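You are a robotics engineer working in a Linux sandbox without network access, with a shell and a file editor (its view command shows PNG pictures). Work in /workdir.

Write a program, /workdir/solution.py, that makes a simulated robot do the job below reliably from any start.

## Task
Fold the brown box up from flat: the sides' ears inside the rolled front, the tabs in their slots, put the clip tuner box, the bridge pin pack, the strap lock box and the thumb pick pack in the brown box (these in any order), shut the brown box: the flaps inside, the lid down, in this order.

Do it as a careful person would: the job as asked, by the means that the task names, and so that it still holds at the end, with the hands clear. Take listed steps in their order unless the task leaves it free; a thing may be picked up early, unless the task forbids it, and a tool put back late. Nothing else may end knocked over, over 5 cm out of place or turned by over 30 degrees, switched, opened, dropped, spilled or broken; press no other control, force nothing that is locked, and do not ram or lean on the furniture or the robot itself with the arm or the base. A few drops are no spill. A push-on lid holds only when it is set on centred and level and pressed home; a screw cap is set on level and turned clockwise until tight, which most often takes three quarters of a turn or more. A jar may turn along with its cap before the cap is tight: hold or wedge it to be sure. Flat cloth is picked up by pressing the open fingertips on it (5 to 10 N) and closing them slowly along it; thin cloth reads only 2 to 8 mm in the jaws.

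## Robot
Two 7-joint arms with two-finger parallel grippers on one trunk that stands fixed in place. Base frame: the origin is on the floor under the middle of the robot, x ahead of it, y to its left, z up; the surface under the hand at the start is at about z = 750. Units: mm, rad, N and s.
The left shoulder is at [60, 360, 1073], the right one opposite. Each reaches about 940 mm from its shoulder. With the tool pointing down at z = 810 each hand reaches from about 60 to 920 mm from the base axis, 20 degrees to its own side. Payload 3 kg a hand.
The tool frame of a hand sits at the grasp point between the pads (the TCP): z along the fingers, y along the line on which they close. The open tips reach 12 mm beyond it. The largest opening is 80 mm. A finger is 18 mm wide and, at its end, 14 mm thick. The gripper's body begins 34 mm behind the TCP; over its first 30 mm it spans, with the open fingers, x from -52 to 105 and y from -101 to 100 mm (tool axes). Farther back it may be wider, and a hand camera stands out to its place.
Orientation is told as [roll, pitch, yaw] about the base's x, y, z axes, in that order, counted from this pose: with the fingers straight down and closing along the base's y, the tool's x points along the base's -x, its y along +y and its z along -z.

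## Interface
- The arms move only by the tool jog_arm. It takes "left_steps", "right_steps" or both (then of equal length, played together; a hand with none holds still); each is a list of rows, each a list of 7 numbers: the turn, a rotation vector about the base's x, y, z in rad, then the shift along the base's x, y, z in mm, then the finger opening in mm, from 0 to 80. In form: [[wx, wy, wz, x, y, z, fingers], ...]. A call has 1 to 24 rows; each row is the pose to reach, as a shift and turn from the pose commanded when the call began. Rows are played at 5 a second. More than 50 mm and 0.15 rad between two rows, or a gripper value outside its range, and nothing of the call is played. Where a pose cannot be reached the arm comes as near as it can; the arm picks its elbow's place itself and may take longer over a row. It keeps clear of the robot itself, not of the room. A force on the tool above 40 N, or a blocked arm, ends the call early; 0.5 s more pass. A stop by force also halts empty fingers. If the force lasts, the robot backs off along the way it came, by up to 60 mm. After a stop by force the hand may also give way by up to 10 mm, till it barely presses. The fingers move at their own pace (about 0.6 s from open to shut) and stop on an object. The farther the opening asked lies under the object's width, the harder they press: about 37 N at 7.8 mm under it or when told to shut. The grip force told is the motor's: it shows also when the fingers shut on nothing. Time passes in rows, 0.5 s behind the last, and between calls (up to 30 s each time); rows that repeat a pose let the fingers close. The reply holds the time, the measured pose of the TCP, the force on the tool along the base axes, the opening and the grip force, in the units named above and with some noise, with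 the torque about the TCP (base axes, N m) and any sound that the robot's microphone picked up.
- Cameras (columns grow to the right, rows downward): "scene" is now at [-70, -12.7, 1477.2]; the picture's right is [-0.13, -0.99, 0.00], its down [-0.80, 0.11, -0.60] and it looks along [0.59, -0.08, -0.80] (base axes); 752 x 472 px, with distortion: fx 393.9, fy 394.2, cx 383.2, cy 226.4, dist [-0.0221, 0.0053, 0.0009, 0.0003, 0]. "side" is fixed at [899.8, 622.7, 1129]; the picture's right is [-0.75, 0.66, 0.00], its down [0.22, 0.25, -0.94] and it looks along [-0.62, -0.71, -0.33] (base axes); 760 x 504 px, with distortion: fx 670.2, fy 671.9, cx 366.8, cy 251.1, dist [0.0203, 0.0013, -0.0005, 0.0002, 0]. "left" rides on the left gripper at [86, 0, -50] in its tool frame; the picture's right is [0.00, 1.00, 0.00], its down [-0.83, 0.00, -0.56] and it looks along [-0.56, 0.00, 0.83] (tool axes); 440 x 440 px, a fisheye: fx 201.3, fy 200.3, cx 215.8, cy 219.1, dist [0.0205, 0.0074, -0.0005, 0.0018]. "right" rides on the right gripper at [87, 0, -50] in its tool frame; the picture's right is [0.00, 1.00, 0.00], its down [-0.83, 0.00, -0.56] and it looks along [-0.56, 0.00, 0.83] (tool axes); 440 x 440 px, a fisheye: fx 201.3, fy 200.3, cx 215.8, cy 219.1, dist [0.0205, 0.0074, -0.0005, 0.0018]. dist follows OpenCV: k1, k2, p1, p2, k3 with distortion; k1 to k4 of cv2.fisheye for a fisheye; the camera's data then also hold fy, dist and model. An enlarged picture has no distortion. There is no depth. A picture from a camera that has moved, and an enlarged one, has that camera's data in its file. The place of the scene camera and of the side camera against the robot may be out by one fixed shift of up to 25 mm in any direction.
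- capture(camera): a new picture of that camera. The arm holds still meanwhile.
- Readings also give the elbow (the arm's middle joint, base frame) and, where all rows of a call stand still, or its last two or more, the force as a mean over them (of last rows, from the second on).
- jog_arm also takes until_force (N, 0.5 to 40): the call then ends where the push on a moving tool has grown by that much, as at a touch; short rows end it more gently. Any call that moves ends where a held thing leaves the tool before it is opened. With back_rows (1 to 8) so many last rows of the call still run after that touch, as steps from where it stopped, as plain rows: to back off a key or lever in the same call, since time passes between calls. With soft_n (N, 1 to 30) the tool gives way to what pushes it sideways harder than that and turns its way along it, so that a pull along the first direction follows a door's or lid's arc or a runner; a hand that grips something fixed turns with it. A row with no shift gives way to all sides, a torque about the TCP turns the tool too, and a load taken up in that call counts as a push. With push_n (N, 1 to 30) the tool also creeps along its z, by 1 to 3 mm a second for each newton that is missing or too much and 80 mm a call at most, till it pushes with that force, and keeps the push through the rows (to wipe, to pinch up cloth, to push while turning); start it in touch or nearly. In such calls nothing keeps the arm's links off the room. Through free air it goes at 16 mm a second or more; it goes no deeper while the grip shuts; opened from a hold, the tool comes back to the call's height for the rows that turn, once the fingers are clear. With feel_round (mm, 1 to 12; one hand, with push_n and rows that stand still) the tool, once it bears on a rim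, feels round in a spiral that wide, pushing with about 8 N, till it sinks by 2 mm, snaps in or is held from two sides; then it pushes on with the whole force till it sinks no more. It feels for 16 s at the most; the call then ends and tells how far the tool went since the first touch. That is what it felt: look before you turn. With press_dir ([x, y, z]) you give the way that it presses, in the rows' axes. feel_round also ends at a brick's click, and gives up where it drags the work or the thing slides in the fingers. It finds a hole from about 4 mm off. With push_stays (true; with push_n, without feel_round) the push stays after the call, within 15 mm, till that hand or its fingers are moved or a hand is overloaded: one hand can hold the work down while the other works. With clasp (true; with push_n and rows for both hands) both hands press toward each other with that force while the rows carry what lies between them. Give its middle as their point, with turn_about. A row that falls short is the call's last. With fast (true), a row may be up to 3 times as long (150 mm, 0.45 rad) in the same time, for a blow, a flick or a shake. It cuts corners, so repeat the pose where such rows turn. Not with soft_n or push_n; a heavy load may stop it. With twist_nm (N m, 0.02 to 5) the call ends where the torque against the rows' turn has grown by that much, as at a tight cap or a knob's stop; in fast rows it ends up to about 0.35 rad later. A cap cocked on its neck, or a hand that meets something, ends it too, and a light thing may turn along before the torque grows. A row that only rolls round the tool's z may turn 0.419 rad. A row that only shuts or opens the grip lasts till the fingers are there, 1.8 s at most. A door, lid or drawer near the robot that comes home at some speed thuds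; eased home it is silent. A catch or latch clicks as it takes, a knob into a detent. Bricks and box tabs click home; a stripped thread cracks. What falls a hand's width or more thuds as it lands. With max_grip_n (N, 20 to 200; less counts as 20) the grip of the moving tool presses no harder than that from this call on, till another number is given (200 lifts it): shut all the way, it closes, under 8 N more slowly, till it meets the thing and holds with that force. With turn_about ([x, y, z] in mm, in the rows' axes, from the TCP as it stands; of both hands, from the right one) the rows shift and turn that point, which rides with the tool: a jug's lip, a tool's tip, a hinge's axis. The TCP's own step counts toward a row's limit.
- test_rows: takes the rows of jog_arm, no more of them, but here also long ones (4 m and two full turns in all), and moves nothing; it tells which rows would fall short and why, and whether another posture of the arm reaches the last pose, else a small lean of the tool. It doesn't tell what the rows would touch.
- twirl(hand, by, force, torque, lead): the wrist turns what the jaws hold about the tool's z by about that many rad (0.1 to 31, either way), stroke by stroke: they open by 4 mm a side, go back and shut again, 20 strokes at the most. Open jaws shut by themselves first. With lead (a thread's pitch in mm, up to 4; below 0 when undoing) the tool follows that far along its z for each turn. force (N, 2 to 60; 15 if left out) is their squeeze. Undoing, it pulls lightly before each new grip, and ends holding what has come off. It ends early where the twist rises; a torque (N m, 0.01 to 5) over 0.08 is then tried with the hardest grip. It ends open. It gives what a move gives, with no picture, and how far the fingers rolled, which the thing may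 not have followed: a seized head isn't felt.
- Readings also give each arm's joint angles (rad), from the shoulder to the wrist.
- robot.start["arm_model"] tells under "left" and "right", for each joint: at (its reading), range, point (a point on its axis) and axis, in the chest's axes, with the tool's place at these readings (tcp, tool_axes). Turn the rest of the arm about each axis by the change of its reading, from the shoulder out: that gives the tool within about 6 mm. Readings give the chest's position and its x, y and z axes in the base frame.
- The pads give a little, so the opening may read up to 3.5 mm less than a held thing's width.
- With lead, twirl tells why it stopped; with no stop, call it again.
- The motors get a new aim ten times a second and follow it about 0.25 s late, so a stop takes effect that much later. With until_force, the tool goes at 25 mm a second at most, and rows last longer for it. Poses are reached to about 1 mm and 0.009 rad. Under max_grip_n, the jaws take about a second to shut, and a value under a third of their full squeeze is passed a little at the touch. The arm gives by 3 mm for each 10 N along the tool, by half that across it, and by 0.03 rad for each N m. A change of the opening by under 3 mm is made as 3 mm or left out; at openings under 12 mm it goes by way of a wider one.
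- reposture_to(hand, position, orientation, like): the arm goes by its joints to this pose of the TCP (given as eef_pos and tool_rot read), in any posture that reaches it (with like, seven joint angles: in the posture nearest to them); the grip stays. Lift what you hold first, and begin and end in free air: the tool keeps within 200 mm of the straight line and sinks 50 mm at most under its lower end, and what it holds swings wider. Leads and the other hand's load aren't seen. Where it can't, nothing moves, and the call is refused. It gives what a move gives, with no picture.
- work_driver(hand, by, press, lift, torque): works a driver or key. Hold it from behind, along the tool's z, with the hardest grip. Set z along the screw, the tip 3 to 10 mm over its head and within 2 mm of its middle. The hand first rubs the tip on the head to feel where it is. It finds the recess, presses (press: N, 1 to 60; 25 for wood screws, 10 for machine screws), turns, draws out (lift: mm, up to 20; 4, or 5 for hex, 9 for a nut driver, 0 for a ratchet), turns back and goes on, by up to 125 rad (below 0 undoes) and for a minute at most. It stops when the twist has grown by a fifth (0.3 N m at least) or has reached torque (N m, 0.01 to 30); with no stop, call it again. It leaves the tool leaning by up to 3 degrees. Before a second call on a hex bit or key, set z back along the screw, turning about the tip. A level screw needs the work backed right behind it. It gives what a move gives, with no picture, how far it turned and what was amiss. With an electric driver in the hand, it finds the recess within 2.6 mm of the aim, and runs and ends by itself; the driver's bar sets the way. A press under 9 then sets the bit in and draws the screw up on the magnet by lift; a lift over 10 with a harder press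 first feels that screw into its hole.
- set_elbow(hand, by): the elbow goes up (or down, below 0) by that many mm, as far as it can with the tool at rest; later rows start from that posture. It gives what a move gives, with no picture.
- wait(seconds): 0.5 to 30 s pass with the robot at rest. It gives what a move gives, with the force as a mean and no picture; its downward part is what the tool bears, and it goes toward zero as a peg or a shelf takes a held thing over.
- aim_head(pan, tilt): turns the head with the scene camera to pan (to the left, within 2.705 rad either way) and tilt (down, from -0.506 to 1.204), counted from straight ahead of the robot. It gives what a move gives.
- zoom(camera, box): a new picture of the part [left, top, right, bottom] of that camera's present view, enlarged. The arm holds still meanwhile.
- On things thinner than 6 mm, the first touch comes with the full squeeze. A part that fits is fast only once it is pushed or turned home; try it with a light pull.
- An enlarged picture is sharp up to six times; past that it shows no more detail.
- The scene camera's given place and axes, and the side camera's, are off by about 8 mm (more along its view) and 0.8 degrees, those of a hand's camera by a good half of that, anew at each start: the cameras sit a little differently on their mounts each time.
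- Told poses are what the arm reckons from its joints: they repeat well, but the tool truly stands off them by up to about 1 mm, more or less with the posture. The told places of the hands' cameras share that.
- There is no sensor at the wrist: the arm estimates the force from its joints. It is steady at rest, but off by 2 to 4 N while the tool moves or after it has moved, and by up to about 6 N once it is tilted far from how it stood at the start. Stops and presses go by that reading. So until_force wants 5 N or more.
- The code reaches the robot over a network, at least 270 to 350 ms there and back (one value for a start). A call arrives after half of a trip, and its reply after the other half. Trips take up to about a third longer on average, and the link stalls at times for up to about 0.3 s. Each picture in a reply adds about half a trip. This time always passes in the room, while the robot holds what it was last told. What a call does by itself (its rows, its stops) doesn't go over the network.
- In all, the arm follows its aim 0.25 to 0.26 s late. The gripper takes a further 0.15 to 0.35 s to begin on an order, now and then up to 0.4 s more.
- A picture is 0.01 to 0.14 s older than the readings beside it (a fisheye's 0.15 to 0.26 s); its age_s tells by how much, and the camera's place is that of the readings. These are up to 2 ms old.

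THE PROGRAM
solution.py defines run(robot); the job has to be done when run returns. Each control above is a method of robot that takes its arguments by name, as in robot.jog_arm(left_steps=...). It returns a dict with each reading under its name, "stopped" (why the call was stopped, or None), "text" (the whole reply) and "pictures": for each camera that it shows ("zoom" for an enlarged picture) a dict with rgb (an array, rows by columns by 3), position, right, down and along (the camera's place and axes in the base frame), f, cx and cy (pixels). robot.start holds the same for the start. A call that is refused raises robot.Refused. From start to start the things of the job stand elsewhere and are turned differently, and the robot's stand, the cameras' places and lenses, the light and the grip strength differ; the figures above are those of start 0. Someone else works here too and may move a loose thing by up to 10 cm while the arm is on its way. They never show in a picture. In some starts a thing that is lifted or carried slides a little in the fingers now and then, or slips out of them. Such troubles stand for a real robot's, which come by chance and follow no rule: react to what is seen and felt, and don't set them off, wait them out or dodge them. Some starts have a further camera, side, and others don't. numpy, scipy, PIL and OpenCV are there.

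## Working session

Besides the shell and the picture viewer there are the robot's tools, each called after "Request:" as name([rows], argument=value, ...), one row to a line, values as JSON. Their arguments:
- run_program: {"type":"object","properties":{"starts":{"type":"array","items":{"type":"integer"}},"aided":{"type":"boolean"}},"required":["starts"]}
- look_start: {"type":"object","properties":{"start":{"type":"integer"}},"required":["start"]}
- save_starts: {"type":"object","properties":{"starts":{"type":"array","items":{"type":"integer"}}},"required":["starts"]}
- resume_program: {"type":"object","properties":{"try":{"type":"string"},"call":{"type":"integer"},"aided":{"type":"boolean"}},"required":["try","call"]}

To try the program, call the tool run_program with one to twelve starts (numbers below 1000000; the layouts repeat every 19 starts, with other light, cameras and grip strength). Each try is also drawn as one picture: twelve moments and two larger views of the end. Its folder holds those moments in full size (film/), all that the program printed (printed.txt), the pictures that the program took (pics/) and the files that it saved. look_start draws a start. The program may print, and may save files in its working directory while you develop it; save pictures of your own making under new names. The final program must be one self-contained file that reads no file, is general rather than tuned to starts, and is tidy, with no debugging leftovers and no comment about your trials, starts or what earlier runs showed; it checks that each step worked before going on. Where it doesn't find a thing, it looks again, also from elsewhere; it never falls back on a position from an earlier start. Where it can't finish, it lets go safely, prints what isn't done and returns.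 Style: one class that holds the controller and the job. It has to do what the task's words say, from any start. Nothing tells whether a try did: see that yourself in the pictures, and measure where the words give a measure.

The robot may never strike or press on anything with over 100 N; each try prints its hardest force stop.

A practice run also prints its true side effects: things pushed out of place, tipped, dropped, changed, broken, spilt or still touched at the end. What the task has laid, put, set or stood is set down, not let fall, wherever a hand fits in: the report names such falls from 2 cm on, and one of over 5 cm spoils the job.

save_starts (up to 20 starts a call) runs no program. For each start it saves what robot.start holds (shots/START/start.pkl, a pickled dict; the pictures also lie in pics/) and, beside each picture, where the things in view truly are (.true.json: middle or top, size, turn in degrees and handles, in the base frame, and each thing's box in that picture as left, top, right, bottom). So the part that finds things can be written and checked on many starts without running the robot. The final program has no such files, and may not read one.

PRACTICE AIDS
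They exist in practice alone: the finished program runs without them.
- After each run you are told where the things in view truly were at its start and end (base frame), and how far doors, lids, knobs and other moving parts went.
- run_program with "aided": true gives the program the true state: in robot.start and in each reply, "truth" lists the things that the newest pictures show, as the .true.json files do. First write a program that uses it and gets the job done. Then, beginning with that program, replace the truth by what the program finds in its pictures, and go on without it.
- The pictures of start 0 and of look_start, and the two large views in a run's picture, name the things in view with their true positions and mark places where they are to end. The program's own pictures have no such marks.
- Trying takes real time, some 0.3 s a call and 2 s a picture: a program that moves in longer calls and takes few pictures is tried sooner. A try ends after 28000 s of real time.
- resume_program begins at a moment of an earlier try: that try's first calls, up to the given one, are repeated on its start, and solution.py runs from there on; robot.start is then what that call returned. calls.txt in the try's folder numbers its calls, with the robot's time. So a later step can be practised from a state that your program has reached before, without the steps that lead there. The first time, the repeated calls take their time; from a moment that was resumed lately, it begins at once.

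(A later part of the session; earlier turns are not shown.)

```bash
cd /workdir/fin && sed -n 431,900p job.py
```

```text
        frames, contacts = slide_plan(self.box, self.edge)[0], self.contacts()
        self.swing_elbow(out=contacts[LEFT][0] < 0)
        self.posture = dict(POSTURE)
        z = self.skim({hand: partial(finger, hand, 8) for hand in HANDS})
        self.move({hand: [finger(hand, 8, z[hand])] for hand in HANDS})
        paths = {hand: [in_base(frame, finger(hand, 0, z[hand])) for frame in frames] for hand in HANDS}
        count = 1 + int(max(np.linalg.norm(path[1][0] - path[2][0]) for path in paths.values()) / 10)
        self.play({hand: self.rows(hand, path[:1], 6, 1) + [
            (a[0] + (b[0] - a[0]) * k, b[1], 0) for a, b in zip(path, path[1:]) for k in np.arange(1, count + 1) / count]
            for hand, path in paths.items()})
        self.box.update(frames[-1])
        self.move({hand: [finger(hand, 6, z[hand] + 3), finger(hand, 6, 40)] for hand in HANDS}, 30)

    def push_along(self, shift):
        """Slides the blank lengthwise with two fingertips on its end."""
        hand, fingers = RIGHT if shift > 0 else LEFT, self.end_contact(shift)
        z = self.skim({hand: partial(fingers, 8)})[hand]
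        self.move({hand: [fingers(8, z), fingers(-abs(shift), z), fingers(6 - abs(shift), z + 3)]}, 10)
        self.box.update(frame_at(self.box, 0, shift))

    def push_back(self):
        """Pushes the blank away from the edge by its raised near side."""
        self.clear_way()
        side = partial(against, (-SIDE_X, 70, HALF), NEAR, self.box['near side'], SIDE_D, 5, 80, 14)
        shift, hand = place_in(self.box, self.work)[0], max(HANDS, key=lambda hand: reach_to(hand, self.box, -120, 70))
        self.travel({hand: [waypoint(hand, self.box, side(-12)), shifted(side(-12), z=50)]})
        self.move({hand: [side(-12)]}, 25)
        self.move({hand: [side(0), shifted(side(0), shift), shifted(side(0), shift - 26)]}, 12)
        self.box.update(frame_at(self.box, shift, 0))

    # ------------------------------------------------------------ folding

    def pin_down(self, hand, pin, others):
        """Pins board to the bench with about 20 N while the other hand moves; pin gives the pose for a height."""
        self.move({hand: [pin(z) for z in (15, 7, 4, -1, -4.4, -4.4)], **others}, 25)
        if self.touching(hand, 3.3) > .8:
            self.move({hand: [pin(-4.4)]})

    def hook_near_side(self):
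        """Folds the overhanging near side up from below while the left hand pins the floor."""
        def hook(angle, bite=3.5):
            return against((-SIDE_X, y, HALF), NEAR, angle, SIDE_D, 25, 0, bite=bite, floor=-50)

        y = np.clip(-40 - self.box['y'], -40, 60)
        pin = partial(tips, 10, min(y + 30, 50), FAR, 16, 80)
        self.enter({LEFT: pin(45), RIGHT: shifted(hook(0, -11), z=60)})
        self.pin_down(LEFT, pin, {RIGHT: [shifted(hook(0, -11), z=z) for z in (30, 12, 8)] + [hook(0, -5)]})
        self.move({RIGHT: [hook(0, -2), hook(0, 1)] + [hook(angle) for angle in (4, *arc(13, 88), 88)]}, 28)
        self.move({RIGHT: [hook(angle, 0) for angle in (75, 60, 45)] + [hook(38, -14)]})

    def tilt(self, g, hinge_x, pin_y, opening, lean, top, y):
        """Starts a crease: pins a far (g = 1) or near panel and tilts the blank up by its other side."""
        def hook(angle, bite=2, give=10):
            c, s = cos_sin(angle)
            hinge = g * (hinge_x - (SIDE_X + hinge_x) * c), y, HALF + (SIDE_X + hinge_x) * s
            return against(hinge, out, side + angle + give, SIDE_D, 25 + .35 * angle, 0, 40, bite, 5, g < 0)

        out, side = (NEAR, self.box['near side']) if g > 0 else (FAR, self.box['far side'])
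        pin = partial(tips, g * (hinge_x + 13), pin_y, 180 - out, lean, opening)
        other, hand = self.abreast() if hinge_x == SIDE_X else HANDS
        while y > -30 and reach_to(hand, self.box, -g * 216, y) > 780:
            y, top = y - 5, top + .4
        self.enter({other: pin(70), hand: shifted(hook(0, -28, 0), z=60)})
        self.pin_down(other, pin, {hand: [shifted(hook(0, -26, 0), z=10), hook(0, -10, 0)]})
        self.move({hand: [hook(0, 0, 6), hook(0, 3, 22), hook(3, 3, 18)]
                   + [hook(angle) for angle in (*arc(8, top, 8), top)]}, 30, slack=35)
        self.move({hand: [hook(angle, 0, 3) for angle in arc(top - 10, 15, 10)] + [hook(10, -15, 0), hook(0, -26, 0)]}, 45)
        self.move({other: [pin(17)]}, 6)

    def fold(self, g, kind, y, opening, top, from_home=True):
        """Folds the far (g = 1) or near side or wing to an angle while the other hand pins the blank."""
        def hook(angle, bite=3.5):
            lean = np.interp(angle, (16, 30, 70, 125), (7, 8, 14, 20) if g > 0 else (13, 18, 18, 21))
            return against((g * hinge_x, y + stagger, HALF), out, angle, depth, lean, opening,
                           np.interp(angle, (100, 150), (12, 7)), bite, 1.5)

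        hand, other = self.abreast()[::g]
        out, name = (FAR, 'far ' + kind) if g > 0 else (NEAR, 'near ' + kind)
        hinge_x, depth, spread, clear = (SIDE_X, SIDE_D, 80, 70) if kind == 'side' else (WING_X, WING_D, 60, 62)
        stagger, hold = (23 if hand == LEFT else -23, 6) if top > 120 else (0, 1)
        pin_x = -12 * g if g > 0 or self.box['far ' + kind] > 65 else 22 if kind == 'side' else 26
        pin = partial(tips, pin_x, y - stagger, 180 - out, 17 + g, spread)
        first, rest, gap = self.box[name], .52 * top - 4, 7.5 if g > 0 else 11
        hover = {hand: shifted(hook(first, -gap), z=clear - 7), other: pin(clear)}
        if from_home:
            self.enter(hover)
        else:
            self.travel({key: [pose] for key, pose in hover.items()})
        self.pin_down(other, pin, {hand: [shifted(hook(first, -gap), z=10), hook(first, 1.5 - gap)]})
        self.move({hand: [hook(first, -3), hook(first, 1)] + [hook(angle) for angle in arc(first + 6, top)]
                   + [hook(top)] * hold}, 28)
        self.move({hand: [hook(angle, 0) for angle in arc(top - 14, rest, 17)] + [hook(rest - 4, -12)]})
        free = hook(rest - 4, -14)
        self.move({hand: [shifted(free, z=max(10, clear + 14 - free[0][2]))], other: [pin(clear)]})
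        if kind == 'side' and top > 120:
            self.box.update({ear: -28 for ear, panel in PANELS.items() if panel[0] == name})

    def fold_pair(self, kind, y, opening, top):
        """Overfolds both sides or both wings, so that they spring back to upright."""
        todo = [g for g, name in ((-1, 'near '), (1, 'far ')) if self.box[name + kind] < top / 2]
        for g in todo:
            self.fold(g, kind, y, opening, top, g == todo[0])

    def fold_wings(self):
        """Starts the creases of the wings that are low, further if they have been started before, and overfolds them."""
        for g, name, pin_y, top, y in ((1, 'far wing', 240, 60, 72), (-1, 'near wing', 225, 58, 62)):
            angle = self.box.get(name, 0)
            if angle < 25:
                self.crease(partial(self.tilt, g, WING_X, pin_y, 60, 5, top + 5 * (angle > 5), y), {name: 18}, .45, True)
        self.fold_pair('wing', 240, 20, 169)

    def fold_ears(self, f):
        """Overfolds the front (f = -1) or back ears inward while the other hand holds the box."""
        def finger(g, angle, up=0, gap=0):
            c, s = cos_sin(angle)
            x, y = (vec(g * SIDE_X, f * EAR_Y) + 42 * vec(-g * s, f * c)
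                    + (HALF + gap + 15.3 * abs(c) + 8.5 * abs(s)) * vec(g * c, f * s))
            return tips(x, y, out, lean, 0, z + up)

        hand, out, lean, z, top = (RIGHT, FRONT, 14, 18, 160) if f < 0 else (LEFT, BACK, 22, 23, 178)
        pin = partial(tips, 0, 120, FAR, 0, 80)
        if f < 0:
            self.travel({RIGHT: [finger(1, -45, 70, 8)], LEFT: [pin(120), pin(62)]})
            self.pin_down(LEFT, pin, {RIGHT: [finger(1, -45, 20, 8), finger(1, -45, 0, 8)]})
        else:
            self.square_up(0)
            self.travel({LEFT: [finger(1, -45, 45, 8)]})
        for g in (1, -1):
            self.move({hand: [finger(g, -45, 45, 8)] * (g < 0) + [finger(g, -45, 0, 8)]
                       + [finger(g, angle) for angle in [*arc(-45, top, 20)] + [top] * 5 + [*arc(top - 25, 90, 25)]]
                       + [finger(g, 80, 10, 3), finger(g, 80, 45, 3)]}, 32)
        if f > 0:
            self.release(RIGHT, 30)

    def grip(self, hand, pose, opening, others):
        """Takes hold of a wall from above, while the other hand travels."""
        self.travel({hand: [opened(shifted(pose, z=50), opening)], **others})
        self.move({hand: [opened(pose, opening)]}, 25)
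        self.move({hand: [pose] * 2})
        if not 1.2 < self.width(hand) < 14:
            raise RuntimeError('the wall is not between the fingers')

    def square_up(self, deeper):
        """Takes the box by its rolled front and slides it to its place, or that much deeper into the bench."""
        self.grip(RIGHT, FRONT_GRIP, 34, {})
        self.box.update(frame_at(self.work, deeper, 0))
        self.move({RIGHT: [FRONT_GRIP]}, 15)

    def release(self, hand, opening):
        free = opened(self.aim(hand), opening)
        self.move({hand: [free, free, shifted(free, z=50)]})

    def tilt_over_front(self):
        """Starts the front's crease: pins the front and tilts the blank up by a wing."""
        def lifted(angle):
            return hinged(hinged(wing, BACK_Y, min(1, angle / 20)), FRONT_Y, angle)

        wing, pin = (vec(WING_X, 270, 27), facing(BACK, 24), 0), partial(tips, 0, -122, FRONT, 20, 40)
        self.grip(LEFT, wing, 30, {RIGHT: [pin(60)]})
        self.pin_down(RIGHT, pin, {})
        self.move({LEFT: [lifted(angle) for angle in [3, *arc(8, 49, 6)] + [49] * 12 + [*arc(43, 17, 6)]]}, 48)
        self.move({RIGHT: [pin(z) for z in (3, 30, 70)], LEFT: [lifted(angle) for angle in (17, 17, 12, 7, 2, 0)]})
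        self.release(LEFT, 30)

    def roll_front(self):
        """Folds the front up over the ears, rolls it inward and presses its tabs into their slots."""
        def outer(angle, bite=4):
            return against((0, FRONT_Y, HALF), FRONT, angle, 105.3, np.interp(angle, (50, 90), (25, 20)), 0, bite=bite)

        def upper(angle, bite=3):
            return against((0, -88.5, 51.3), FRONT, angle, 52, np.interp(angle, (110, 170), (20, 10)), 0,
                           np.interp(angle, (140, 190), (13, 8)), bite)

        def astride(y, z, lean):
            return at((0, y, z), tool(0, lean, FRONT), (0, -22, 12), 44)

        side, first = (vec(69.5, 45, 37), facing(BACK, 20), 0), self.box['front']
        if self.box.get('top', 0) < 25:
            self.grip(LEFT, side, 44, {RIGHT: [shifted(outer(first, -14), z=30)]})
            self.move({RIGHT: [outer(first, bite) for bite in (-14, -3, 1)] + [outer(angle) for angle in arc(first + 5, 92, 9)]
                       + [upper(angle) for angle in [*arc(110, 200)] + [200] * 6]}, 28)
            self.move({RIGHT: [upper(angle, 0) for angle in (170, 140, 115)] + [outer(85, 0), outer(70, 0), outer(60, -10),
                                                                                 shifted(outer(60, -10), y=-25, z=20)]})
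            self.travel({RIGHT: [astride(-195, 95, 20)]})
        else:
            self.grip(LEFT, side, 44, {RIGHT: [astride(-195, 95, 20)]})
        self.move({RIGHT: [astride(*pose) for pose in ((-195, 50, 25), (-150, 55, 25), (-115, 48, 25), (-102, 41, 25),
                                                       (-94, 35, 23), (-93.5, 31, 14), (-93.5, 28, 7))]}, 22)
        free = opened(side, 30)
        self.move({LEFT: [free, free, shifted(free, z=45), shifted(free, y=90, z=80)]})
        self.latch()

    def latch(self):
        """Squeezes the rolled front flat, then presses on it in a loose hold until the tabs click, and once more."""
        def fingers(z, opening):
            return vec(0, -71.5, z + 12), tool(), opening

        def press(depth, opening):
            with suppress(RuntimeError):
                self.move({RIGHT: [fingers(12, 15)] * 2 + [fingers(z, opening) for z in (12, 12, depth, depth, depth, 7)]}, 3)

        self.move({RIGHT: [fingers(29, 44), fingers(29, 27), fingers(29, 27), fingers(12, 27)]}, 8)
        for _ in range(5):
            self.move({RIGHT: [fingers(12, 0)] * 3})
            if self.width(RIGHT) < 10.5:
                break
            self.move({RIGHT: [fingers(12, min(80, self.width(RIGHT) + 6))] * 2})
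        for depth, opening in ((2, 9.3), (1, 9.3), (0, 8.6), (0, 9.9), (0, 8)):
            if self.clicks < 2:
                press(depth, opening)
        press(0, 15)
        self.release(RIGHT, 80)
        self.box.update(frame_at(self.box, 0, 16.8))

    def fold_flap(self):
        """Pitches the box until the left hand can take the flat flap, then overfolds the flap."""
        def pitched(pose, angle):
            return shifted(hinged(pose, -93, angle, 0), z=.6 * angle)

        ready, shares = pitched(flap_grip(80, 42), 30), np.arange(1, 9) / 8
        self.square_up(np.clip(440 - self.work['x'], 0, 40))
        self.travel({LEFT: [(vec(0, 330, 330), tool(0, 30, BACK), 80), ready]})
        self.move({RIGHT: [pitched(FRONT_GRIP, angle) for angle in arc(7, 30, 7)]}, 15)
        self.move({LEFT: [pitched(flap_grip(80), 30)]}, 25)
        self.move({LEFT: [pitched(flap_grip(), 30)] * 2})
        self.move({RIGHT: [pitched(FRONT_GRIP, 30 - 30 * k) for k in shares],
                   LEFT: [pitched(on_flap(flap_grip(), 70 * k, 8 * k), 30 - 30 * k) for k in shares]}, 48)
        free = opened(FRONT_GRIP, 30)
        self.move({RIGHT: [free, free, shifted(free, z=70), shifted(free, y=-80, z=100)]})
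        self.move({LEFT: [on_flap(flap_grip(), angle, 8) for angle in [*arc(70, 120, 7)] + [120] * 10 + [*arc(120, 62, 7)]]
                   + [on_flap(flap_grip(20, back), 62, 8) for back in (0, 0, 60)]})

    # ------------------------------------------------------------ the goods

    def packed(self, name):
        if name not in self.goods:
            return False
        x, y, _ = to_frame(self.box, good_corners(name, self.goods[name])).T
        return abs(x).max() < 63 and -78 < y.min() and y.max() < 85

    def hand_for(self, good):
        return RIGHT if place_in(self.box, good)[1] < 80 else LEFT

    def obstacles(self, name):
        """Points of the raised panels and of the goods other than one."""
        borders = box_borders(self.box)[0]
        return np.vstack([borders[borders[:, 2] > BENCH_Z + 8],
                          *[good_outline(other, good) for other, good in self.goods.items() if other != name]])

    def awkwardness(self, name, grip):
        """0 for a grip that suits the packing, 1 for one that only serves to shift the thing, more without finger room."""
        return (2 * meets(self.obstacles(name), grip, 24, grip['across'] + 50)
                + bool(grip['lean'] or grip['across'] != GOODS[name][2]))

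    def grip_for(self, name, lean=0):
        """The best grip on one of the goods, leaning at least as asked."""
        good = self.goods[name]
        hand = self.hand_for(good)
        lean = max(lean, needed_lean(hand, good), key=abs)
        yaw = outward_yaw(hand, good) if lean else 45 if hand == RIGHT else -45
        return min(grips_on(name, good, yaw, lean), key=partial(self.awkwardness, name))

    def pick(self, name, grip):
        """Looks at one of the goods from close by and takes it up; gives the hand and the grip as it was taken."""
        hand = self.hand_for(self.goods.pop(name))
        aside = in_base(self.box, roomy(RIGHT, self.box, shifted(home(RIGHT, self.box), y=-90)))
        self.travel({RIGHT: [in_frame(grip, aside)], hand: [over_good(grip, 61, 80)]}, grip)
        if not self.spot(name, [self.view(hand)], grip, 130):
            raise RuntimeError(f'the {name} does not lie where it was seen')
        seen = grips_on(name, self.goods[name], grip['yaw'], grip['lean'])[0]
        if distance(grip, seen) > 25 or seen['across'] != grip['across']:
            raise RuntimeError(f'the {name} has moved')
        self.move({hand: [over_good(seen, z, seen['across'] + 14) for z in (61, 61, 50, 26, 26)]}, frame=seen)
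        if not self.lower(hand, seen, 0, seen['across'] + 14, 4):
            raise RuntimeError('a finger came down on something')
        del self.goods[name]
        self.move({hand: [over_good(seen, 0, 0)] * 3}, frame=seen)
        if abs(self.width(hand) - seen['across'] + 1) > 5:
            raise RuntimeError(f'the {name} is not between the fingers')
        self.move({hand: [over_good(seen, CARRY_Z[hand], 0)]}, frame=seen)
        return hand, seen

    def lower(self, hand, grip, z, opening, slack):
        """Goes down over a grip frame until a touch; tells whether the hand came within slack of height z."""
        for _ in range(2):
            self.move({hand: [over_good(grip, z, opening)]}, 5, grip, until_force=8)
            above = self.measured(hand)[0][2] - BENCH_Z - over_good(grip, z, 0)[0][2]
            if above < min(slack, 9):
                break
        return above < slack

    def carry(self, name, grip, target, floor=0):
        """Sets one of the goods down at a frame, or back where it was if something is in the way."""
        hand, origin = self.pick(name, grip)
        for grip, z in (({**origin, **target}, floor), (origin, 0)):
            above = in_frame(self.box, in_base(grip, over_good(grip, CARRY_Z[hand], 0)))
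            self.travel({hand: [roomy(hand, self.box, self.aim(hand), 410)] * (hand == LEFT) + [above]})
            down = self.width(hand) > 20 and self.lower(hand, grip, z - 3, 0, 25 if z else 12)
            if self.width(hand) < 20:
                raise RuntimeError(f'the {name} slipped out')
            if down:
                break
            self.move({hand: [over_good(grip, CARRY_Z[hand], 0)]}, frame=grip)
        else:
            raise RuntimeError(f'the {name} cannot be set down')
        self.release(hand, grip['across'] + 6)
        self.goods[name] = frame_at(grip, 0, 0, 90 * (grip['across'] > grip['along']))
        return hand

    def put_in(self, name):
        """Sets one of the goods into its place in the box, by way of a better spot if it lies awkwardly."""
        if name not in self.goods:
            self.find(name)
        grip = self.grip_for(name)
        if self.awkwardness(name, grip) % 2:
            self.set_aside(name, np.vstack([box_borders({**self.box, **frame})[0] for frame in with_room(self.box)]), 54)
            return
        hand = self.carry(name, grip, frame_at(self.box, *GOODS[name][3]), 2 * HALF)
        self.travel({hand: [(vec(60, 0, 150), tool(), 80)]})
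        view = self.view(hand)
        for inside in [other for other in GOODS if self.packed(other)]:
            del self.goods[inside]
            self.spot(inside, [view], self.box, 80)

    def blocking(self):
        """The goods that lie where the blank or the fingers have to go, those with finger room first."""
        for name in GOODS:
            self.spot(name, self.views)
        way = self.way()
        return sorted((name for name, good in self.goods.items() if meets(way, good, *vec(*GOODS[name][0][:2]) + 10)),
                      key=lambda name: self.awkwardness(name, self.grip_for(name)))

    def clear_way(self):
        self.achieve('clear the way', lambda: not self.blocking(), lambda: self.set_aside(self.blocking()[0], self.way(), 16),
                     attempts=8)

    def set_aside(self, name, way, margin):
        """Carries one of the goods to a bare patch off a way, near by and within easy reach if it can."""
        good, obstacles = self.goods[name], self.obstacles(name)
        hand = self.hand_for(good)
        grips = {lean: self.grip_for(name, lean) for lean in range(-24, 29, 4)}
        spots = [frame_at(self.edge, x, y) for x in range(40, 400, 10) for y in range(-600, 750, 10)]
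        spots = [spot for spot in spots if self.hand_for(spot) == hand and 240 < reach_to(hand, spot) < 835]
        for spot in sorted(spots, key=lambda spot: distance(good, spot) + 15 * max(
                0, NEAREST[hand] + 20 - reach_to(hand, spot), reach_to(hand, spot) - 745) + 200 * (place_in(self.edge, spot)[0] > 275)):
            grip = grips[needed_lean(hand, spot)]
            along, across = grip['along'], grip['across']
            for spot['yaw'] in [outward_yaw(hand, spot)] if grip['lean'] else spot['yaw'] + vec(0, 90 if hand == RIGHT else -90):
                if meets(obstacles, spot, along + margin, across + 54) or meets(way, spot, along + 22, across + 22):
                    continue
                patch = grid(spot, arc(-along / 2 - 9, along / 2 + 9, 4), arc(-across / 2 - 28, across / 2 + 28, 4))
                needed = (np.abs(to_frame(spot, patch)[..., 1]) < across / 2 + 11) | (to_frame(self.edge, patch)[..., 0] > 290)
                hidden = np.all(np.abs(to_frame(grip, patch)[..., :2]) < (along / 2 + 12, across / 2 + 12), -1)
                if np.all(hidden | ~needed) or self.free(patch[needed & ~hidden], 'cloth') > .96:
                    self.carry(name, grip, spot)
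                    return
        raise RuntimeError('there is no free room on the bench')

    def free(self, points, *also):
        """The share of points of the bench at which the better view shows nothing but wood, board or the like."""
        return max(sum(sample(view[ground], project(view, points)) for ground in ('wood', 'card', *also)).clip(0, 1).mean()
                   for view in self.views)

    # ------------------------------------------------------------ the lid

    def lid_angle(self):
        return self.box.get('back', 0) + self.box.get('lid', 0)

    def raise_lid(self):
        """Pushes the back ears in, then swings the lid up by its flap, kept taut so that the back wall rises with it."""
        def held(lid, opening=0, back=0):
            return on_flap(flap_grip(opening, back + 4), 72 - .34 * lid, lid, min(3, lid / 15))

        self.grip(RIGHT, shifted(SIDE_GRIP, y=55), 30, {LEFT: [tips(0, 118, BACK, 10, 30, 70)]})
        self.move({LEFT: [tips(0, y, BACK, 10, 30, z) for y, z in ((118, 25), (91, 25), (91, 25), (108, 70))]}, 15)
        self.travel({LEFT: [held(0, 30, 50)]})
        self.move({LEFT: [held(0, 30)], RIGHT: [shifted(SIDE_GRIP, y=55, z=-2)]}, 20)
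        self.move({LEFT: [held(0)] * 2})
        self.move({LEFT: [held(lid) for lid in [*arc(6, 92, 9)] + [92] * 8 + [*arc(83, 38, 9)]]
                   + [held(38, 24, back) for back in (0, 0, 60)]})
        self.release(RIGHT, 30)

    def close_lid(self):
        """Swings the lid over with the left hand and presses it down while the right tucks the flap in."""
        top = self.swing_creased_lid() if self.lid_angle() > 66 else self.swing_lid()
        self.move({LEFT: [top(148, 30), top(162, 25)]}, 10)
        for z in (60, 63):
            with suppress(RuntimeError):
                self.move({RIGHT: [fingertip(FRONT, y, z + up, 20) for y, up in ((-120, 3), (-90, 1), (-79, 0))]}, 12)
                break
        self.move({LEFT: [top(166, 24), top(171, 24)]}, 5)
        self.move({RIGHT: [fingertip(FRONT, -100, 64, 20), fingertip(FRONT, -140, 110, 20)]}, 25)
        self.push_lid_home(top)

    def swing_lid(self):
        """Swings the lid past upright by its far end and catches it by its back; gives the left hand's poses on it."""
        def behind(angle, bite=2):
            return against(on_lid(angle, 0), BACK, angle, FLAP_Y - LID_Y, 25, 0, np.interp(angle, (60, 110), (18, 35)), bite)

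        first, free = min(self.lid_angle() - 4, 110), opened(SIDE_GRIP, 30)
        self.grip(RIGHT, SIDE_GRIP, 30, {LEFT: [shifted(behind(first, -25), z=70)]})
        self.move({LEFT: [behind(first, -25)] + [behind(angle) for angle in arc(first, 120, 9)]})
        self.travel({LEFT: [opened(on_top(118, 30, 125), 0)]})
        self.move({LEFT: [on_top(118, 30, 125)] * 2})
        self.move({LEFT: [on_top(120, 33, 100), on_top(124, 33, 78), on_top(130, 33)]}, 20)
        self.move({RIGHT: [free, free, shifted(free, y=-22, z=38), shifted(free, y=-60, z=48),
                           fingertip(FRONT, -170, 72, 17)]}, 35)
        self.move({LEFT: [on_top(139, 32)]}, 10)
        return on_top

    def swing_creased_lid(self):
        """Pushes the back wall upright by itself, so that the wings of a lid that has been shut before clear the ears."""
        top = partial(on_top, astride=False)
        self.square_up(np.clip(440 - self.work['x'], 0, 40))
        self.release(RIGHT, 30)
        self.travel({LEFT: [fingertip(BACK, 290, 56, 43)], RIGHT: [fingertip(FRONT, -120, 80, 30)]})
        self.move({LEFT: [fingertip(BACK, 150, 50, 43)], RIGHT: [fingertip(FRONT, y, 30, 30) for y in (-110, -93)]}, 25)
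        self.move({LEFT: [fingertip(BACK, y, z, 43) for y, z in ((110, 50), (95, 54), (86, 61), (70, 73))] + [top(144, 32)]}, 8)
        self.move({RIGHT: [fingertip(FRONT, -130, 35, 30), fingertip(FRONT, -170, 72, 17)]}, 35)
        return top

    def push_lid_home(self, top):
        self.move({LEFT: [top(175, 14), top(180, 6), top(181.5, 4), top(181.5, 4)]}, 4)
        self.move({LEFT: [shifted(top(180, 4), z=z) for z in (5, 80)]}, 25)

    def press_lid(self):
        self.travel({LEFT: [shifted(on_top(170, 14), z=70)]})
        self.push_lid_home(on_top)

    def lid_is_down(self):
        """Looks across the box, where a lid that gapes stands out against the bench."""
        self.travel({LEFT: [(vec(-110, 40, 170), tool(), 80)]})
        self.look(SHUT)
        self.go_home()
        return self.lid_angle() > 175


def run(robot):
    BoxPacker(robot).run()
```

```bash
cd /workdir/fin && cp -r /workdir/fin /workdir/fin_103 && python3 show.py 103 107 -p NONE | cut -c1-260
```

```text
== 103_start107
 20.1 at(154,-61,22.0) err(-0.0,0.6,-0.2) q0.96 F3,2 
  edge 266.0 -0.2 work(426,-74) 4
MARK #11 survey
  park slb from(-78,-254,13) to(-77,-260,-22) lean0
  spot slb True 130 0.86 at(-77,-254,13) err(-0.3,2.3,-0.5) 
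 58.1 at(154,-61,22.0) moved(-0,0,0.0) err(-0.1,0.7,-0.2) q0.94 F3,2 
  park ctb from(-149,-226,-31) to(-22,-283,-18) lean4
  spot ctb True 130 0.87 at(-148,-227,59) err(0.7,2.3,-1.0) 
 86.7 at(154,-61,22.0) moved(-0,-0,-0.0) err(-0.2,0.7,-0.2) q0.96 F4,2 
  contacts (-120.7, 192) (133.3, 10)
  skim 0.7 0.6
 120.0 at(92,-74,0.7) moved(2,-0,0.7) err(0.7,0.9,-0.6) q0.91 F4,12  r-0.3/11N #52 bring the blank to the
 141.0 at(94,-74,0.7) moved(2,-0,0.0) err(0.1,0.6,-0.5) ns=29 q0.89 F21,6  l-0.3/21N #62 near side 44
 159.0 at(152,-72,2.0) moved(-8,2,1.3) err(0.4,0.8,-0.2) q0.92 F3,2  #71 push the blank back
  ! 173.3 tilt:1185 right hand out of reach, approached as far as the arm can: row 10 (row 10: the arm would meet the robot's body; short by 7.0 mm and 0.017 rad)
     l[86 28 17] w80.1 F[ 2  2 19] q[-0.3  1.4  1.2  1.8 -1.2  1.2 -1.8] r[-41  61 117] w0.0 F[-7  4  1] q[-0.4 -1.7  1.9  2.6  1.8  0.8  0.2]
 181.7 at(153,-72,2.4) moved(1,0,0.4) err(0.5,1.2,0.2) fs=15 q0.89 F19,8 q2=-1.72 l-0.4/19N #82 far side 16
 204.9 at(152,-72,2.6) moved(-0,-0,0.1) err(0.2,1.1,0.3) fs=50 q0.89 F8,20  r-0.0/18N #93 far side 50
  ! 221.5 tilt:1185 right hand out of reach, approached as far as the arm can: row 9 (row 9: the arm would meet the robot's body; short by 3.0 mm and 0.0 rad)
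     l[ 80 239  17] w60.8 F[ 2  2 22] q[-0.9  1.2  1.2  2.3 -1.4  1.1 -1.8] r[-47  72 108] w0.0 F[-5  1  2] q[-0.4 -1.7  1.9  2.5  1.8  0.8  0.2]
  TROUBLE out of reach of the right hand
     l[ 80 239  17] w60.8 F[ 2  2 22] q[-0.9  1.2  1.2  2.3 -1.4  1.1 -1.8] r[-47  72 108] w0.0 F[-5  1  2] q[-0.4 -1.7  1.9  2.5  1.8  0.8  0.2]
  shot 1 trouble ba=-0 li=4 fl=0 fs=49 fw=36 fbe=1 ns=54 nw=0 nbe=1 [27. -2. 53.] 1.0
  ! 223.2 let_go:847 right hand out of reach, approached as far as the arm can: row 1 elbow right 189 -> [-195.0, -169.0, 999.9]
     l[ 81 239  17] w60.8 F[ 2  2 22] q[-0.9  1.2  1.2  2.3 -1.4  1.1 -1.8] r[-47  72 108] w0.0 F[-5  2  2] q[-0.4 -1.7  1.9  2.5  1.8  0.8  0.2]
  ! 229.5 go_home:827 right hand out of reach, approached as far as the arm can: row 1 elbow right 119 -> [-210.0, -177.1, 1091.0]
     l[114 386 131] w60.3 F[ 0 -1  0] q[-1.4  1.1  1.5  2.4 -1.3  1.2 -2.2] r[-76  72 141] w0.0 F[-2  3  1] q[-0.3 -1.4  1.8  2.6  1.6  0.6  0.2]
  ! 231.6 go_home:828 right hand out of reach, approached as far as the arm can: row 1 (row 1: the arm would meet the robot's body; short by 29.0 mm and 0.175 rad)
     l[103 386 144] w80.1 F[ 1 -1  0] q[-1.5  1.1  1.6  2.5 -1.3  1.2 -1.9] r[-65  46 146] w0.0 F[-1  4  0] q[-0.4 -1.7  1.7  2.6  1.7  1.1  0.1]
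 237.9 at(155,-73,2.9) moved(2,-1,0.3) err(0.4,0.7,-0.4) fw=10/12 q0.92 F22,6 q2=-1.72 l+0.2/21N
  ! 251.3 tilt:1185 right hand out of reach, approached as far as the arm can: row 9 (row 9: the arm would meet the robot's body; short by 3.0 mm and 0.0 rad)
     l[ 80 240  17] w60.1 F[ 2  1 24] q[-0.9  1.2  1.2  2.3 -1.4  1.1 -1.8] r[-47  72 107] w0.0 F[-4  3 -1] q[-0.4 -1.7  1.9  2.5  1.8  0.8  0.2]
  TROUBLE out of reach of the right hand
     l[ 80 240  17] w60.1 F[ 2  1 24] q[-0.9  1.2  1.2  2.3 -1.4  1.1 -1.8] r[-47  72 107] w0.0 F[-4  3 -1] q[-0.4 -1.7  1.9  2.5  1.8  0.8  0.2]
  shot 2 trouble ba=-0 li=2 fl=0 fs=49 fw=39 fbe=1 ns=44 nw=0 nbe=1 [24. -2. 51.] 0.0
  ! 252.9 let_go:847 right hand out of reach, approached as far as the arm can: row 1 elbow right 188 -> [-193.9, -166.7, 1002.2]
     l[ 80 240  17] w60.1 F[ 2  1 24] q[-0.9  1.2  1.2  2.3 -1.4  1.1 -1.8] r[-48  72 107] w0.0 F[-4  4 -1] q[-0.4 -1.7  1.9  2.5  1.8  0.8  0.2]
  ! 259.7 go_home:827 right hand out of reach, approached as far as the arm can: row 1 elbow right 128 -> [-208.0, -174.1, 1098.2]
     l[114 386 132] w60.1 F[ 1 -1  0] q[-1.4  1.1  1.5  2.4 -1.3  1.2 -2.2] r[-76  72 140] w0.0 F[-2  4  2] q[-0.4 -1.4  1.8  2.6  1.6  0.6  0.2]
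  ! 261.7 go_home:828 right hand out of reach, approached as far as the arm can: row 1 (row 1: the arm would meet the robot's body; short by 36.0 mm and 0.227 rad)
     l[104 385 143] w80.1 F[ 2 -1  0] q[-1.5  1.1  1.6  2.4 -1.2  1.2 -1.9] r[-68  53 144] w0.0 F[-2  3  1] q[-0.4 -1.6  1.7  2.6  1.7  0.9  0.1]
 268.1 at(155,-73,2.9) moved(0,0,0.1) err(0.9,1.0,-0.3) fw=12/14 q0.91 F24,6 q2=-1.72 l-0.1/23N
  ! 281.0 tilt:1185 right hand out of reach, approached as far as the arm can: row 9 (row 9: the arm would meet the robot's body; short by 6.0 mm and 0.017 rad)
     l[ 80 240  17] w60.1 F[-2  3 21] q[-0.9  1.3  1.2  2.3 -1.5  1.1 -1.8] r[-48  73 106] w0.0 F[-4  4  0] q[-0.4 -1.7  1.9  2.5  1.8  0.8  0.2]
  TROUBLE out of reach of the right hand
     l[ 80 240  17] w60.1 F[-2  3 21] q[-0.9  1.3  1.2  2.3 -1.5  1.1 -1.8] r[-48  73 106] w0.0 F[-4  4  0] q[-0.4 -1.7  1.9  2.5  1.8  0.8  0.2]
  shot 3 trouble ba=-0 li=2 fl=0 fs=48 fw=38 fbe=1 ns=44 nw=0 nbe=1 [23. -2. 50.] 1.0
  ! 282.6 let_go:847 right hand out of reach, approached as far as the arm can: row 1 elbow right 189 -> [-194.1, -167.0, 1001.1]
     l[ 80 240  17] w60.1 F[-2  4 21] q[-0.9  1.3  1.2  2.3 -1.5  1.1 -1.8] r[-49  73 105] w0.0 F[-4  3  0] q[-0.4 -1.7  1.9  2.5  1.8  0.8  0.2]
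  ! 289.1 go_home:827 right hand out of reach, approached as far as the arm can: row 1 elbow right 118 -> [-210.1, -176.1, 1090.0]
     l[114 385 132] w60.1 F[3 0 1] q[-1.4  1.2  1.5  2.4 -1.3  1.3 -2.2] r[-77  73 140] w0.0 F[-2  3  1] q[-0.3 -1.5  1.8  2.6  1.6  0.7  0.2]
  ! 291.2 go_home:828 right hand out of reach, approached as far as the arm can: row 1 (row 1: the arm would meet the robot's body; short by 35.0 mm and 0.209 rad)
     l[104 385 144] w80.1 F[ 2 -1  0] q[-1.5  1.1  1.6  2.5 -1.3  1.2 -1.9] r[-69  52 143] w0.0 F[-1  3  1] q[-0.4 -1.6  1.7  2.6  1.7  1.   0.1]
 298.2 at(157,-74,3.3) moved(1,-1,0.4) err(0.3,1.5,0.1) fw=11/14 q0.93 F21,5 q2=-1.72 l-0.2/18N
  TROUBLE could not fold the far wing
     l[ 62 388 192] w80.1 F[2 1 0] q[-1.7  1.   1.8  2.6 -1.1  1.1 -0.7] r[  27 -191  192] w0.0 F[0 0 1] q[-1.  -0.7  1.3  2.6  0.9  0.9 -2. ]
  shot 4 trouble fr=-0 to=-0 in=-0 li=-0 fl=0 fw=14 ffe=0 nfe=-0 [-0. -1.  2.] 0.0
 307.3 at(156,-74,3.3) moved(-0,-0,0.0) err(0.2,1.4,0.1) fw=11/14 nw=1 q0.90 F3,2 
  ! 322.5 tilt:1185 right hand out of reach, approached as far as the arm can: row 10 (row 10: the arm would meet the robot's body; short by 17.0 mm and 0.035 rad)
     l[ 80 239  16] w60.1 F[ 0  2 20] q[-0.9  1.2  1.2  2.3 -1.5  1.1 -1.8] r[-48  72 106] w0.0 F[-3  2  0] q[-0.4 -1.7  1.9  2.5  1.8  0.8  0.1]
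  TROUBLE out of reach of the right hand
     l[ 80 239  16] w60.1 F[ 0  2 20] q[-0.9  1.2  1.2  2.3 -1.5  1.1 -1.8] r[-48  72 106] w0.0 F[-3  2  0] q[-0.4 -1.7  1.9  2.5  1.8  0.8  0.1]
  shot 5 trouble ba=-0 li=2 fl=0 fs=48 fw=39 fbe=1 ns=43 nw=0 nbe=1 [23. -3. 52.] 1.0
  ! 324.1 let_go:847 right hand out of reach, approached as far as the arm can: row 1 elbow right 189 -> [-194.0, -167.0, 1001.0]
     l[ 80 239  16] w60.1 F[ 0  2 20] q[-0.9  1.2  1.2  2.3 -1.5  1.1 -1.8] r[-48  72 107] w0.0 F[-4  3  0] q[-0.4 -1.7  1.9  2.5  1.8  0.8  0.1]
  ! 331.1 go_home:827 right hand out of reach, approached as far as the arm can: row 1 elbow right 128 -> [-207.1, -173.9, 1099.0]
     l[115 385 133] w60.1 F[ 0 -2 -2] q[-1.4  1.2  1.5  2.4 -1.3  1.2 -2.2] r[-76  72 141] w0.0 F[-1  3  0] q[-0.4 -1.4  1.8  2.6  1.6  0.6  0.2]
  ! 333.1 go_home:828 right hand out of reach, approached as far as the arm can: row 1 (row 1: the arm would meet the robot's body; short by 35.0 mm and 0.209 rad)
     l[105 385 144] w80.1 F[3 1 1] q[-1.5  1.1  1.6  2.5 -1.3  1.2 -1.9] r[-68  51 145] w0.0 F[-1  3  0] q[-0.4 -1.6  1.7  2.6  1.7  1.   0.1]
 339.5 at(156,-74,3.3) moved(-0,-0,-0.0) err(1.0,1.1,0.1) fw=12/15 q0.93 F21,5 q2=-1.72 l-0.2/20N
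  ! 352.8 tilt:1185 right hand out of reach, approached as far as the arm can: row 10 (row 10: the arm would meet the robot's body; short by 18.0 mm and 0.052 rad)
     l[ 80 240  17] w60.1 F[ 2  1 20] q[-0.9  1.2  1.2  2.3 -1.4  1.1 -1.8] r[-48  72 106] w0.0 F[-4  3  0] q[-0.4 -1.7  1.9  2.5  1.8  0.8  0.1]
  TROUBLE out of reach of the right hand
     l[ 80 240  17] w60.1 F[ 2  1 20] q[-0.9  1.2  1.2  2.3 -1.4  1.1 -1.8] r[-48  72 106] w0.0 F[-4  3  0] q[-0.4 -1.7  1.9  2.5  1.8  0.8  0.1]
  shot 6 trouble ba=-0 li=2 fl=0 fs=48 fw=39 fbe=1 ns=44 nw=0 nbe=1 [23. -2. 51.] 1.0
  ! 354.4 let_go:847 right hand out of reach, approached as far as the arm can: row 1 elbow right 189 -> [-193.2, -167.0, 1001.0]
     l[ 80 240  17] w60.1 F[ 2  1 19] q[-0.9  1.2  1.2  2.3 -1.4  1.1 -1.8] r[-49  72 106] w0.0 F[-5  3  0] q[-0.4 -1.7  1.9  2.5  1.8  0.8  0.1]
  ! 360.7 go_home:827 right hand out of reach, approached as far as the arm can: row 1 elbow right 117 -> [-209.1, -174.9, 1091.0]
     l[115 385 133] w60.1 F[ 1 -3 -2] q[-1.4  1.1  1.5  2.4 -1.3  1.2 -2.2] r[-77  73 140] w0.0 F[-1  4  0] q[-0.4 -1.5  1.8  2.6  1.6  0.7  0.2]
  ! 362.7 go_home:828 right hand out of reach, approached as far as the arm can: row 1 (row 1: the arm would meet the robot's body; short by 34.0 mm and 0.209 rad)
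     l[105 384 144] w80.1 F[ 2 -1 -2] q[-1.5  1.1  1.6  2.5 -1.2  1.2 -1.9] r[-68  52 144] w0.0 F[-2  3  1] q[-0.4 -1.6  1.7  2.6  1.7  1.   0.1]
 369.1 at(156,-73,3.4) moved(0,0,0.0) err(1.0,1.5,0.1) fw=14/15 q0.92 F20,6 q2=-1.72 l-0.4/19N
  ! 382.9 tilt:1185 right hand out of reach, approached as far as the arm can: row 10 (row 10: the arm would meet the robot's body; short by 18.0 mm and 0.052 rad)
     l[ 80 240  17] w60.1 F[-1  1 22] q[-0.9  1.2  1.2  2.3 -1.4  1.1 -1.8] r[-49  72 106] w0.0 F[-4  3  1] q[-0.4 -1.7  1.9  2.5  1.8  0.8  0.1]
  TROUBLE out of reach of the right hand
     l[ 80 240  17] w60.1 F[-1  1 22] q[-0.9  1.2  1.2  2.3 -1.4  1.1 -1.8] r[-49  72 106] w0.0 F[-4  3  1] q[-0.4 -1.7  1.9  2.5  1.8  0.8  0.1]
  shot 7 trouble ba=-0 li=2 fl=0 fs=48 fw=38 fbe=1 ns=43 nw=0 nbe=1 [23. -2. 51.] 1.0
  ! 384.6 let_go:847 right hand out of reach, approached as far as the arm can: row 1 elbow right 189 -> [-193.0, -167.0, 999.9]
     l[ 80 240  17] w60.1 F[ 0  1 22] q[-0.9  1.2  1.2  2.3 -1.4  1.1 -1.8] r[-49  72 106] w0.0 F[-4  3  2] q[-0.4 -1.7  1.9  2.5  1.8  0.8  0.1]
  ! 391.1 go_home:827 right hand out of reach, approached as far as the arm can: row 1 elbow right 130 -> [-207.0, -174.0, 1098.9]
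     l[116 384 133] w60.1 F[ 1  0 -1] q[-1.4  1.1  1.5  2.4 -1.3  1.2 -2.2] r[-77  72 139] w0.0 F[-2  4  0] q[-0.4 -1.4  1.8  2.6  1.6  0.6  0.2]
  ! 393.9 go_home:828 right hand out of reach, approached as far as the arm can: row 1 (row 1: the arm would meet the robot's body; short by 36.0 mm and 0.227 rad)
     l[105 385 144] w80.1 F[2 0 0] q[-1.5  1.1  1.6  2.5 -1.2  1.2 -1.9] r[-70  52 144] w0.0 F[-1  3  1] q[-0.4 -1.6  1.7  2.6  1.7  1.   0.1]
 400.6 at(156,-74,3.4) moved(0,-0,0.1) err(0.2,1.2,0.2) fw=13/14 q0.91 F22,5 q2=-1.72 l-0.3/21N
  TROUBLE could not fold the far wing
     l[ 64 387 192] w80.1 F[1 0 1] q[-1.7  1.   1.8  2.6 -1.1  1.2 -0.7] r[  29 -192  192] w0.0 F[-1  2  0] q[-1.1 -0.7  1.3  2.6  0.9  0.9 -2. ]
  shot 8 trouble fr=0 to=0 in=0 li=-0 fl=0 fw=14 ffe=-0 nfe=-0 [-0. -1.  1.] 0.0
 410.0 at(156,-74,3.4) moved(0,-0,-0.0) err(0.2,1.0,0.2) fw=12/14 nw=2 q0.89 F3,2 
  ! 425.4 tilt:1185 right hand out of reach, approached as far as the arm can: row 9 (row 9: the arm would meet the robot's body; short by 4.0 mm and 0.017 rad)
     l[ 80 240  16] w59.8 F[ 0  4 23] q[-0.9  1.3  1.2  2.3 -1.5  1.1 -1.8] r[-50  72 103] w0.0 F[-4  3  1] q[-0.4 -1.7  1.9  2.5  1.8  0.8  0.1]
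  TROUBLE out of reach of the right hand
     l[ 80 240  16] w59.8 F[ 0  4 23] q[-0.9  1.3  1.2  2.3 -1.5  1.1 -1.8] r[-50  72 103] w0.0 F[-4  3  1] q[-0.4 -1.7  1.9  2.5  1.8  0.8  0.1]
  shot 9 trouble ba=-0 li=2 fl=0 fs=48 fw=38 fbe=1 ns=44 nw=0 nbe=1 [22. -2. 50.] 1.0
  ! 427.1 let_go:847 right hand out of reach, approached as far as the arm can: row 1 elbow right 185 -> [-193.9, -166.1, 1004.9]
     l[ 80 240  16] w59.8 F[ 1  4 23] q[-0.9  1.3  1.2  2.3 -1.5  1.1 -1.8] r[-50  72 103] w0.0 F[-4  3  1] q[-0.4 -1.7  1.9  2.5  1.8  0.8  0.1]
  ! 433.3 go_home:827 right hand out of reach, approached as far as the arm can: row 1 elbow right 115 -> [-208.9, -176.0, 1092.1]
     l[116 384 132] w60.1 F[ 2 -1 -1] q[-1.4  1.2  1.5  2.4 -1.3  1.3 -2.2] r[-78  72 138] w0.0 F[-2  3  0] q[-0.4 -1.4  1.8  2.6  1.6  0.7  0.2]
  ! 435.4 go_home:828 right hand out of reach, approached as far as the arm can: row 1 (row 1: the arm would meet the robot's body; short by 35.0 mm and 0.209 rad)
     l[105 384 144] w80.1 F[ 1  0 -2] q[-1.5  1.1  1.6  2.5 -1.3  1.2 -1.9] r[-70  51 142] w0.0 F[-2  3  0] q[-0.4 -1.6  1.7  2.6  1.7  1.   0.1]
 442.3 at(157,-75,3.8) moved(0,-1,0.4) err(0.7,1.0,-0.4) fw=12/14 q0.92 F24,5 q2=-1.71 l-0.2/20N
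  ! 455.8 tilt:1185 right hand out of reach, approached as far as the arm can: row 10 (row 10: the arm would meet the robot's body; short by 17.0 mm and 0.035 rad)
     l[ 80 240  17] w60.3 F[ 0  3 22] q[-0.9  1.2  1.2  2.3 -1.5  1.1 -1.8] r[-48  72 107] w0.0 F[-5  3  0] q[-0.4 -1.7  1.9  2.6  1.8  0.8  0.1]
  TROUBLE out of reach of the right hand
     l[ 80 240  17] w60.3 F[ 0  3 22] q[-0.9  1.2  1.2  2.3 -1.5  1.1 -1.8] r[-48  72 107] w0.0 F[-5  3  0] q[-0.4 -1.7  1.9  2.6  1.8  0.8  0.1]
  shot 10 trouble ba=-0 li=2 fl=0 fs=48 fw=39 fbe=1 ns=43 nw=0 nbe=1 [24. -4. 52.] 0.0
  ! 457.4 let_go:847 right hand out of reach, approached as far as the arm can: row 1 elbow right 185 -> [-194.0, -166.2, 1004.9]
     l[ 80 240  17] w60.3 F[-1  3 22] q[-0.9  1.2  1.2  2.3 -1.5  1.1 -1.8] r[-48  72 107] w0.0 F[-5  3  0] q[-0.4 -1.7  1.9  2.6  1.8  0.8  0.1]
  ! 464.4 go_home:827 right hand out of reach, approached as far as the arm can: row 1 elbow right 125 -> [-207.1, -174.1, 1102.1]
     l[116 384 132] w60.1 F[ 2 -1 -1] q[-1.4  1.1  1.5  2.4 -1.3  1.2 -2.2] r[-76  72 141] w0.0 F[-1  3  1] q[-0.4 -1.4  1.8  2.6  1.6  0.6  0.2]
  ! 466.4 go_home:828 right hand out of reach, approached as far as the arm can: row 1 (row 1: the arm would meet the robot's body; short by 35.0 mm and 0.209 rad)
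     l[104 384 147] w80.1 F[ 5 -1 -1] q[-1.5  1.1  1.6  2.5 -1.3  1.2 -1.8] r[-68  51 145] w0.0 F[-1  3  0] q[-0.4 -1.6  1.7  2.7  1.7  0.9  0.1]
 472.6 at(157,-76,4.0) moved(0,-1,0.2) err(1.0,1.0,-0.3) fw=14/15 q0.93 F22,6 q2=-1.71 l-0.1/20N
  ! 486.7 tilt:1185 right hand out of reach, approached as far as the arm can: row 10 (row 10: the arm would meet the robot's body; short by 16.0 mm and 0.035 rad)
     l[ 80 239  17] w59.5 F[ 1  4 23] q[-0.9  1.2  1.2  2.3 -1.4  1.1 -1.8] r[-47  73 108] w0.0 F[-4  3  0] q[-0.4 -1.7  1.9  2.6  1.8  0.8  0.1]
  TROUBLE out of reach of the right hand
     l[ 80 239  17] w59.5 F[ 1  4 23] q[-0.9  1.2  1.2  2.3 -1.4  1.1 -1.8] r[-47  73 108] w0.0 F[-4  3  0] q[-0.4 -1.7  1.9  2.6  1.8  0.8  0.1]
  shot 11 trouble ba=-0 li=2 fl=0 fs=48 fw=40 fbe=1 ns=44 nw=0 nbe=0 [23. -3. 51.] 1.0
  ! 488.3 let_go:847 right hand out of reach, approached as far as the arm can: row 1 elbow right 189 -> [-192.9, -166.1, 1001.0]
     l[ 80 239  17] w59.5 F[ 1  4 23] q[-0.9  1.2  1.2  2.3 -1.4  1.1 -1.8] r[-47  73 107] w0.0 F[-5  4  0] q[-0.4 -1.7  1.9  2.6  1.8  0.8  0.1]
  ! 495.8 go_home:827 right hand out of reach, approached as far as the arm can: row 1 elbow right 128 -> [-207.1, -172.9, 1100.9]
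     l[117 382 131] w60.1 F[ 3 -1  0] q[-1.4  1.1  1.5  2.4 -1.3  1.2 -2.1] r[-75  73 142] w0.0 F[-3  4  1] q[-0.4 -1.4  1.8  2.6  1.6  0.6  0.2]
  ! 497.8 go_home:828 right hand out of reach, approached as far as the arm can: row 1 (row 1: the arm would meet the robot's body; short by 36.0 mm and 0.227 rad)
     l[105 383 146] w80.1 F[ 2  1 -1] q[-1.5  1.1  1.6  2.5 -1.2  1.2 -1.8] r[-67  53 145] w0.0 F[-2  4  0] q[-0.4 -1.6  1.7  2.6  1.7  1.   0.1]
 504.0 at(157,-76,4.1) moved(0,-0,0.1) err(1.1,1.7,-0.1) fw=13/15 q0.93 F23,6 q2=-1.72 l-0.1/21N
  TROUBLE could not fold the far wing
     l[ 68 386 192] w80.1 F[ 2 -1 -1] q[-1.7  0.9  1.8  2.6 -1.   1.1 -0.7] r[  27 -192  192] w0.0 F[1 0 0] q[-1.1 -0.7  1.3  2.6  0.9  1.  -2. ]
  shot 12 trouble fr=0 to=-0 in=-0 li=-0 fl=0 fw=15 ffe=-0 nfe=-0 [-1. -2.  2.] 0.0
 513.8 at(157,-76,4.1) moved(-0,-0,-0.0) err(1.0,1.5,-0.2) fw=12/15 nw=2 q0.91 F3,1 
  shot 13 end fr=0 to=-0 in=-0 li=-0 fl=0 fw=15 ffe=-0 nfe=-0 [-1. -1.  2.] 0.0
END 523.2 71
```

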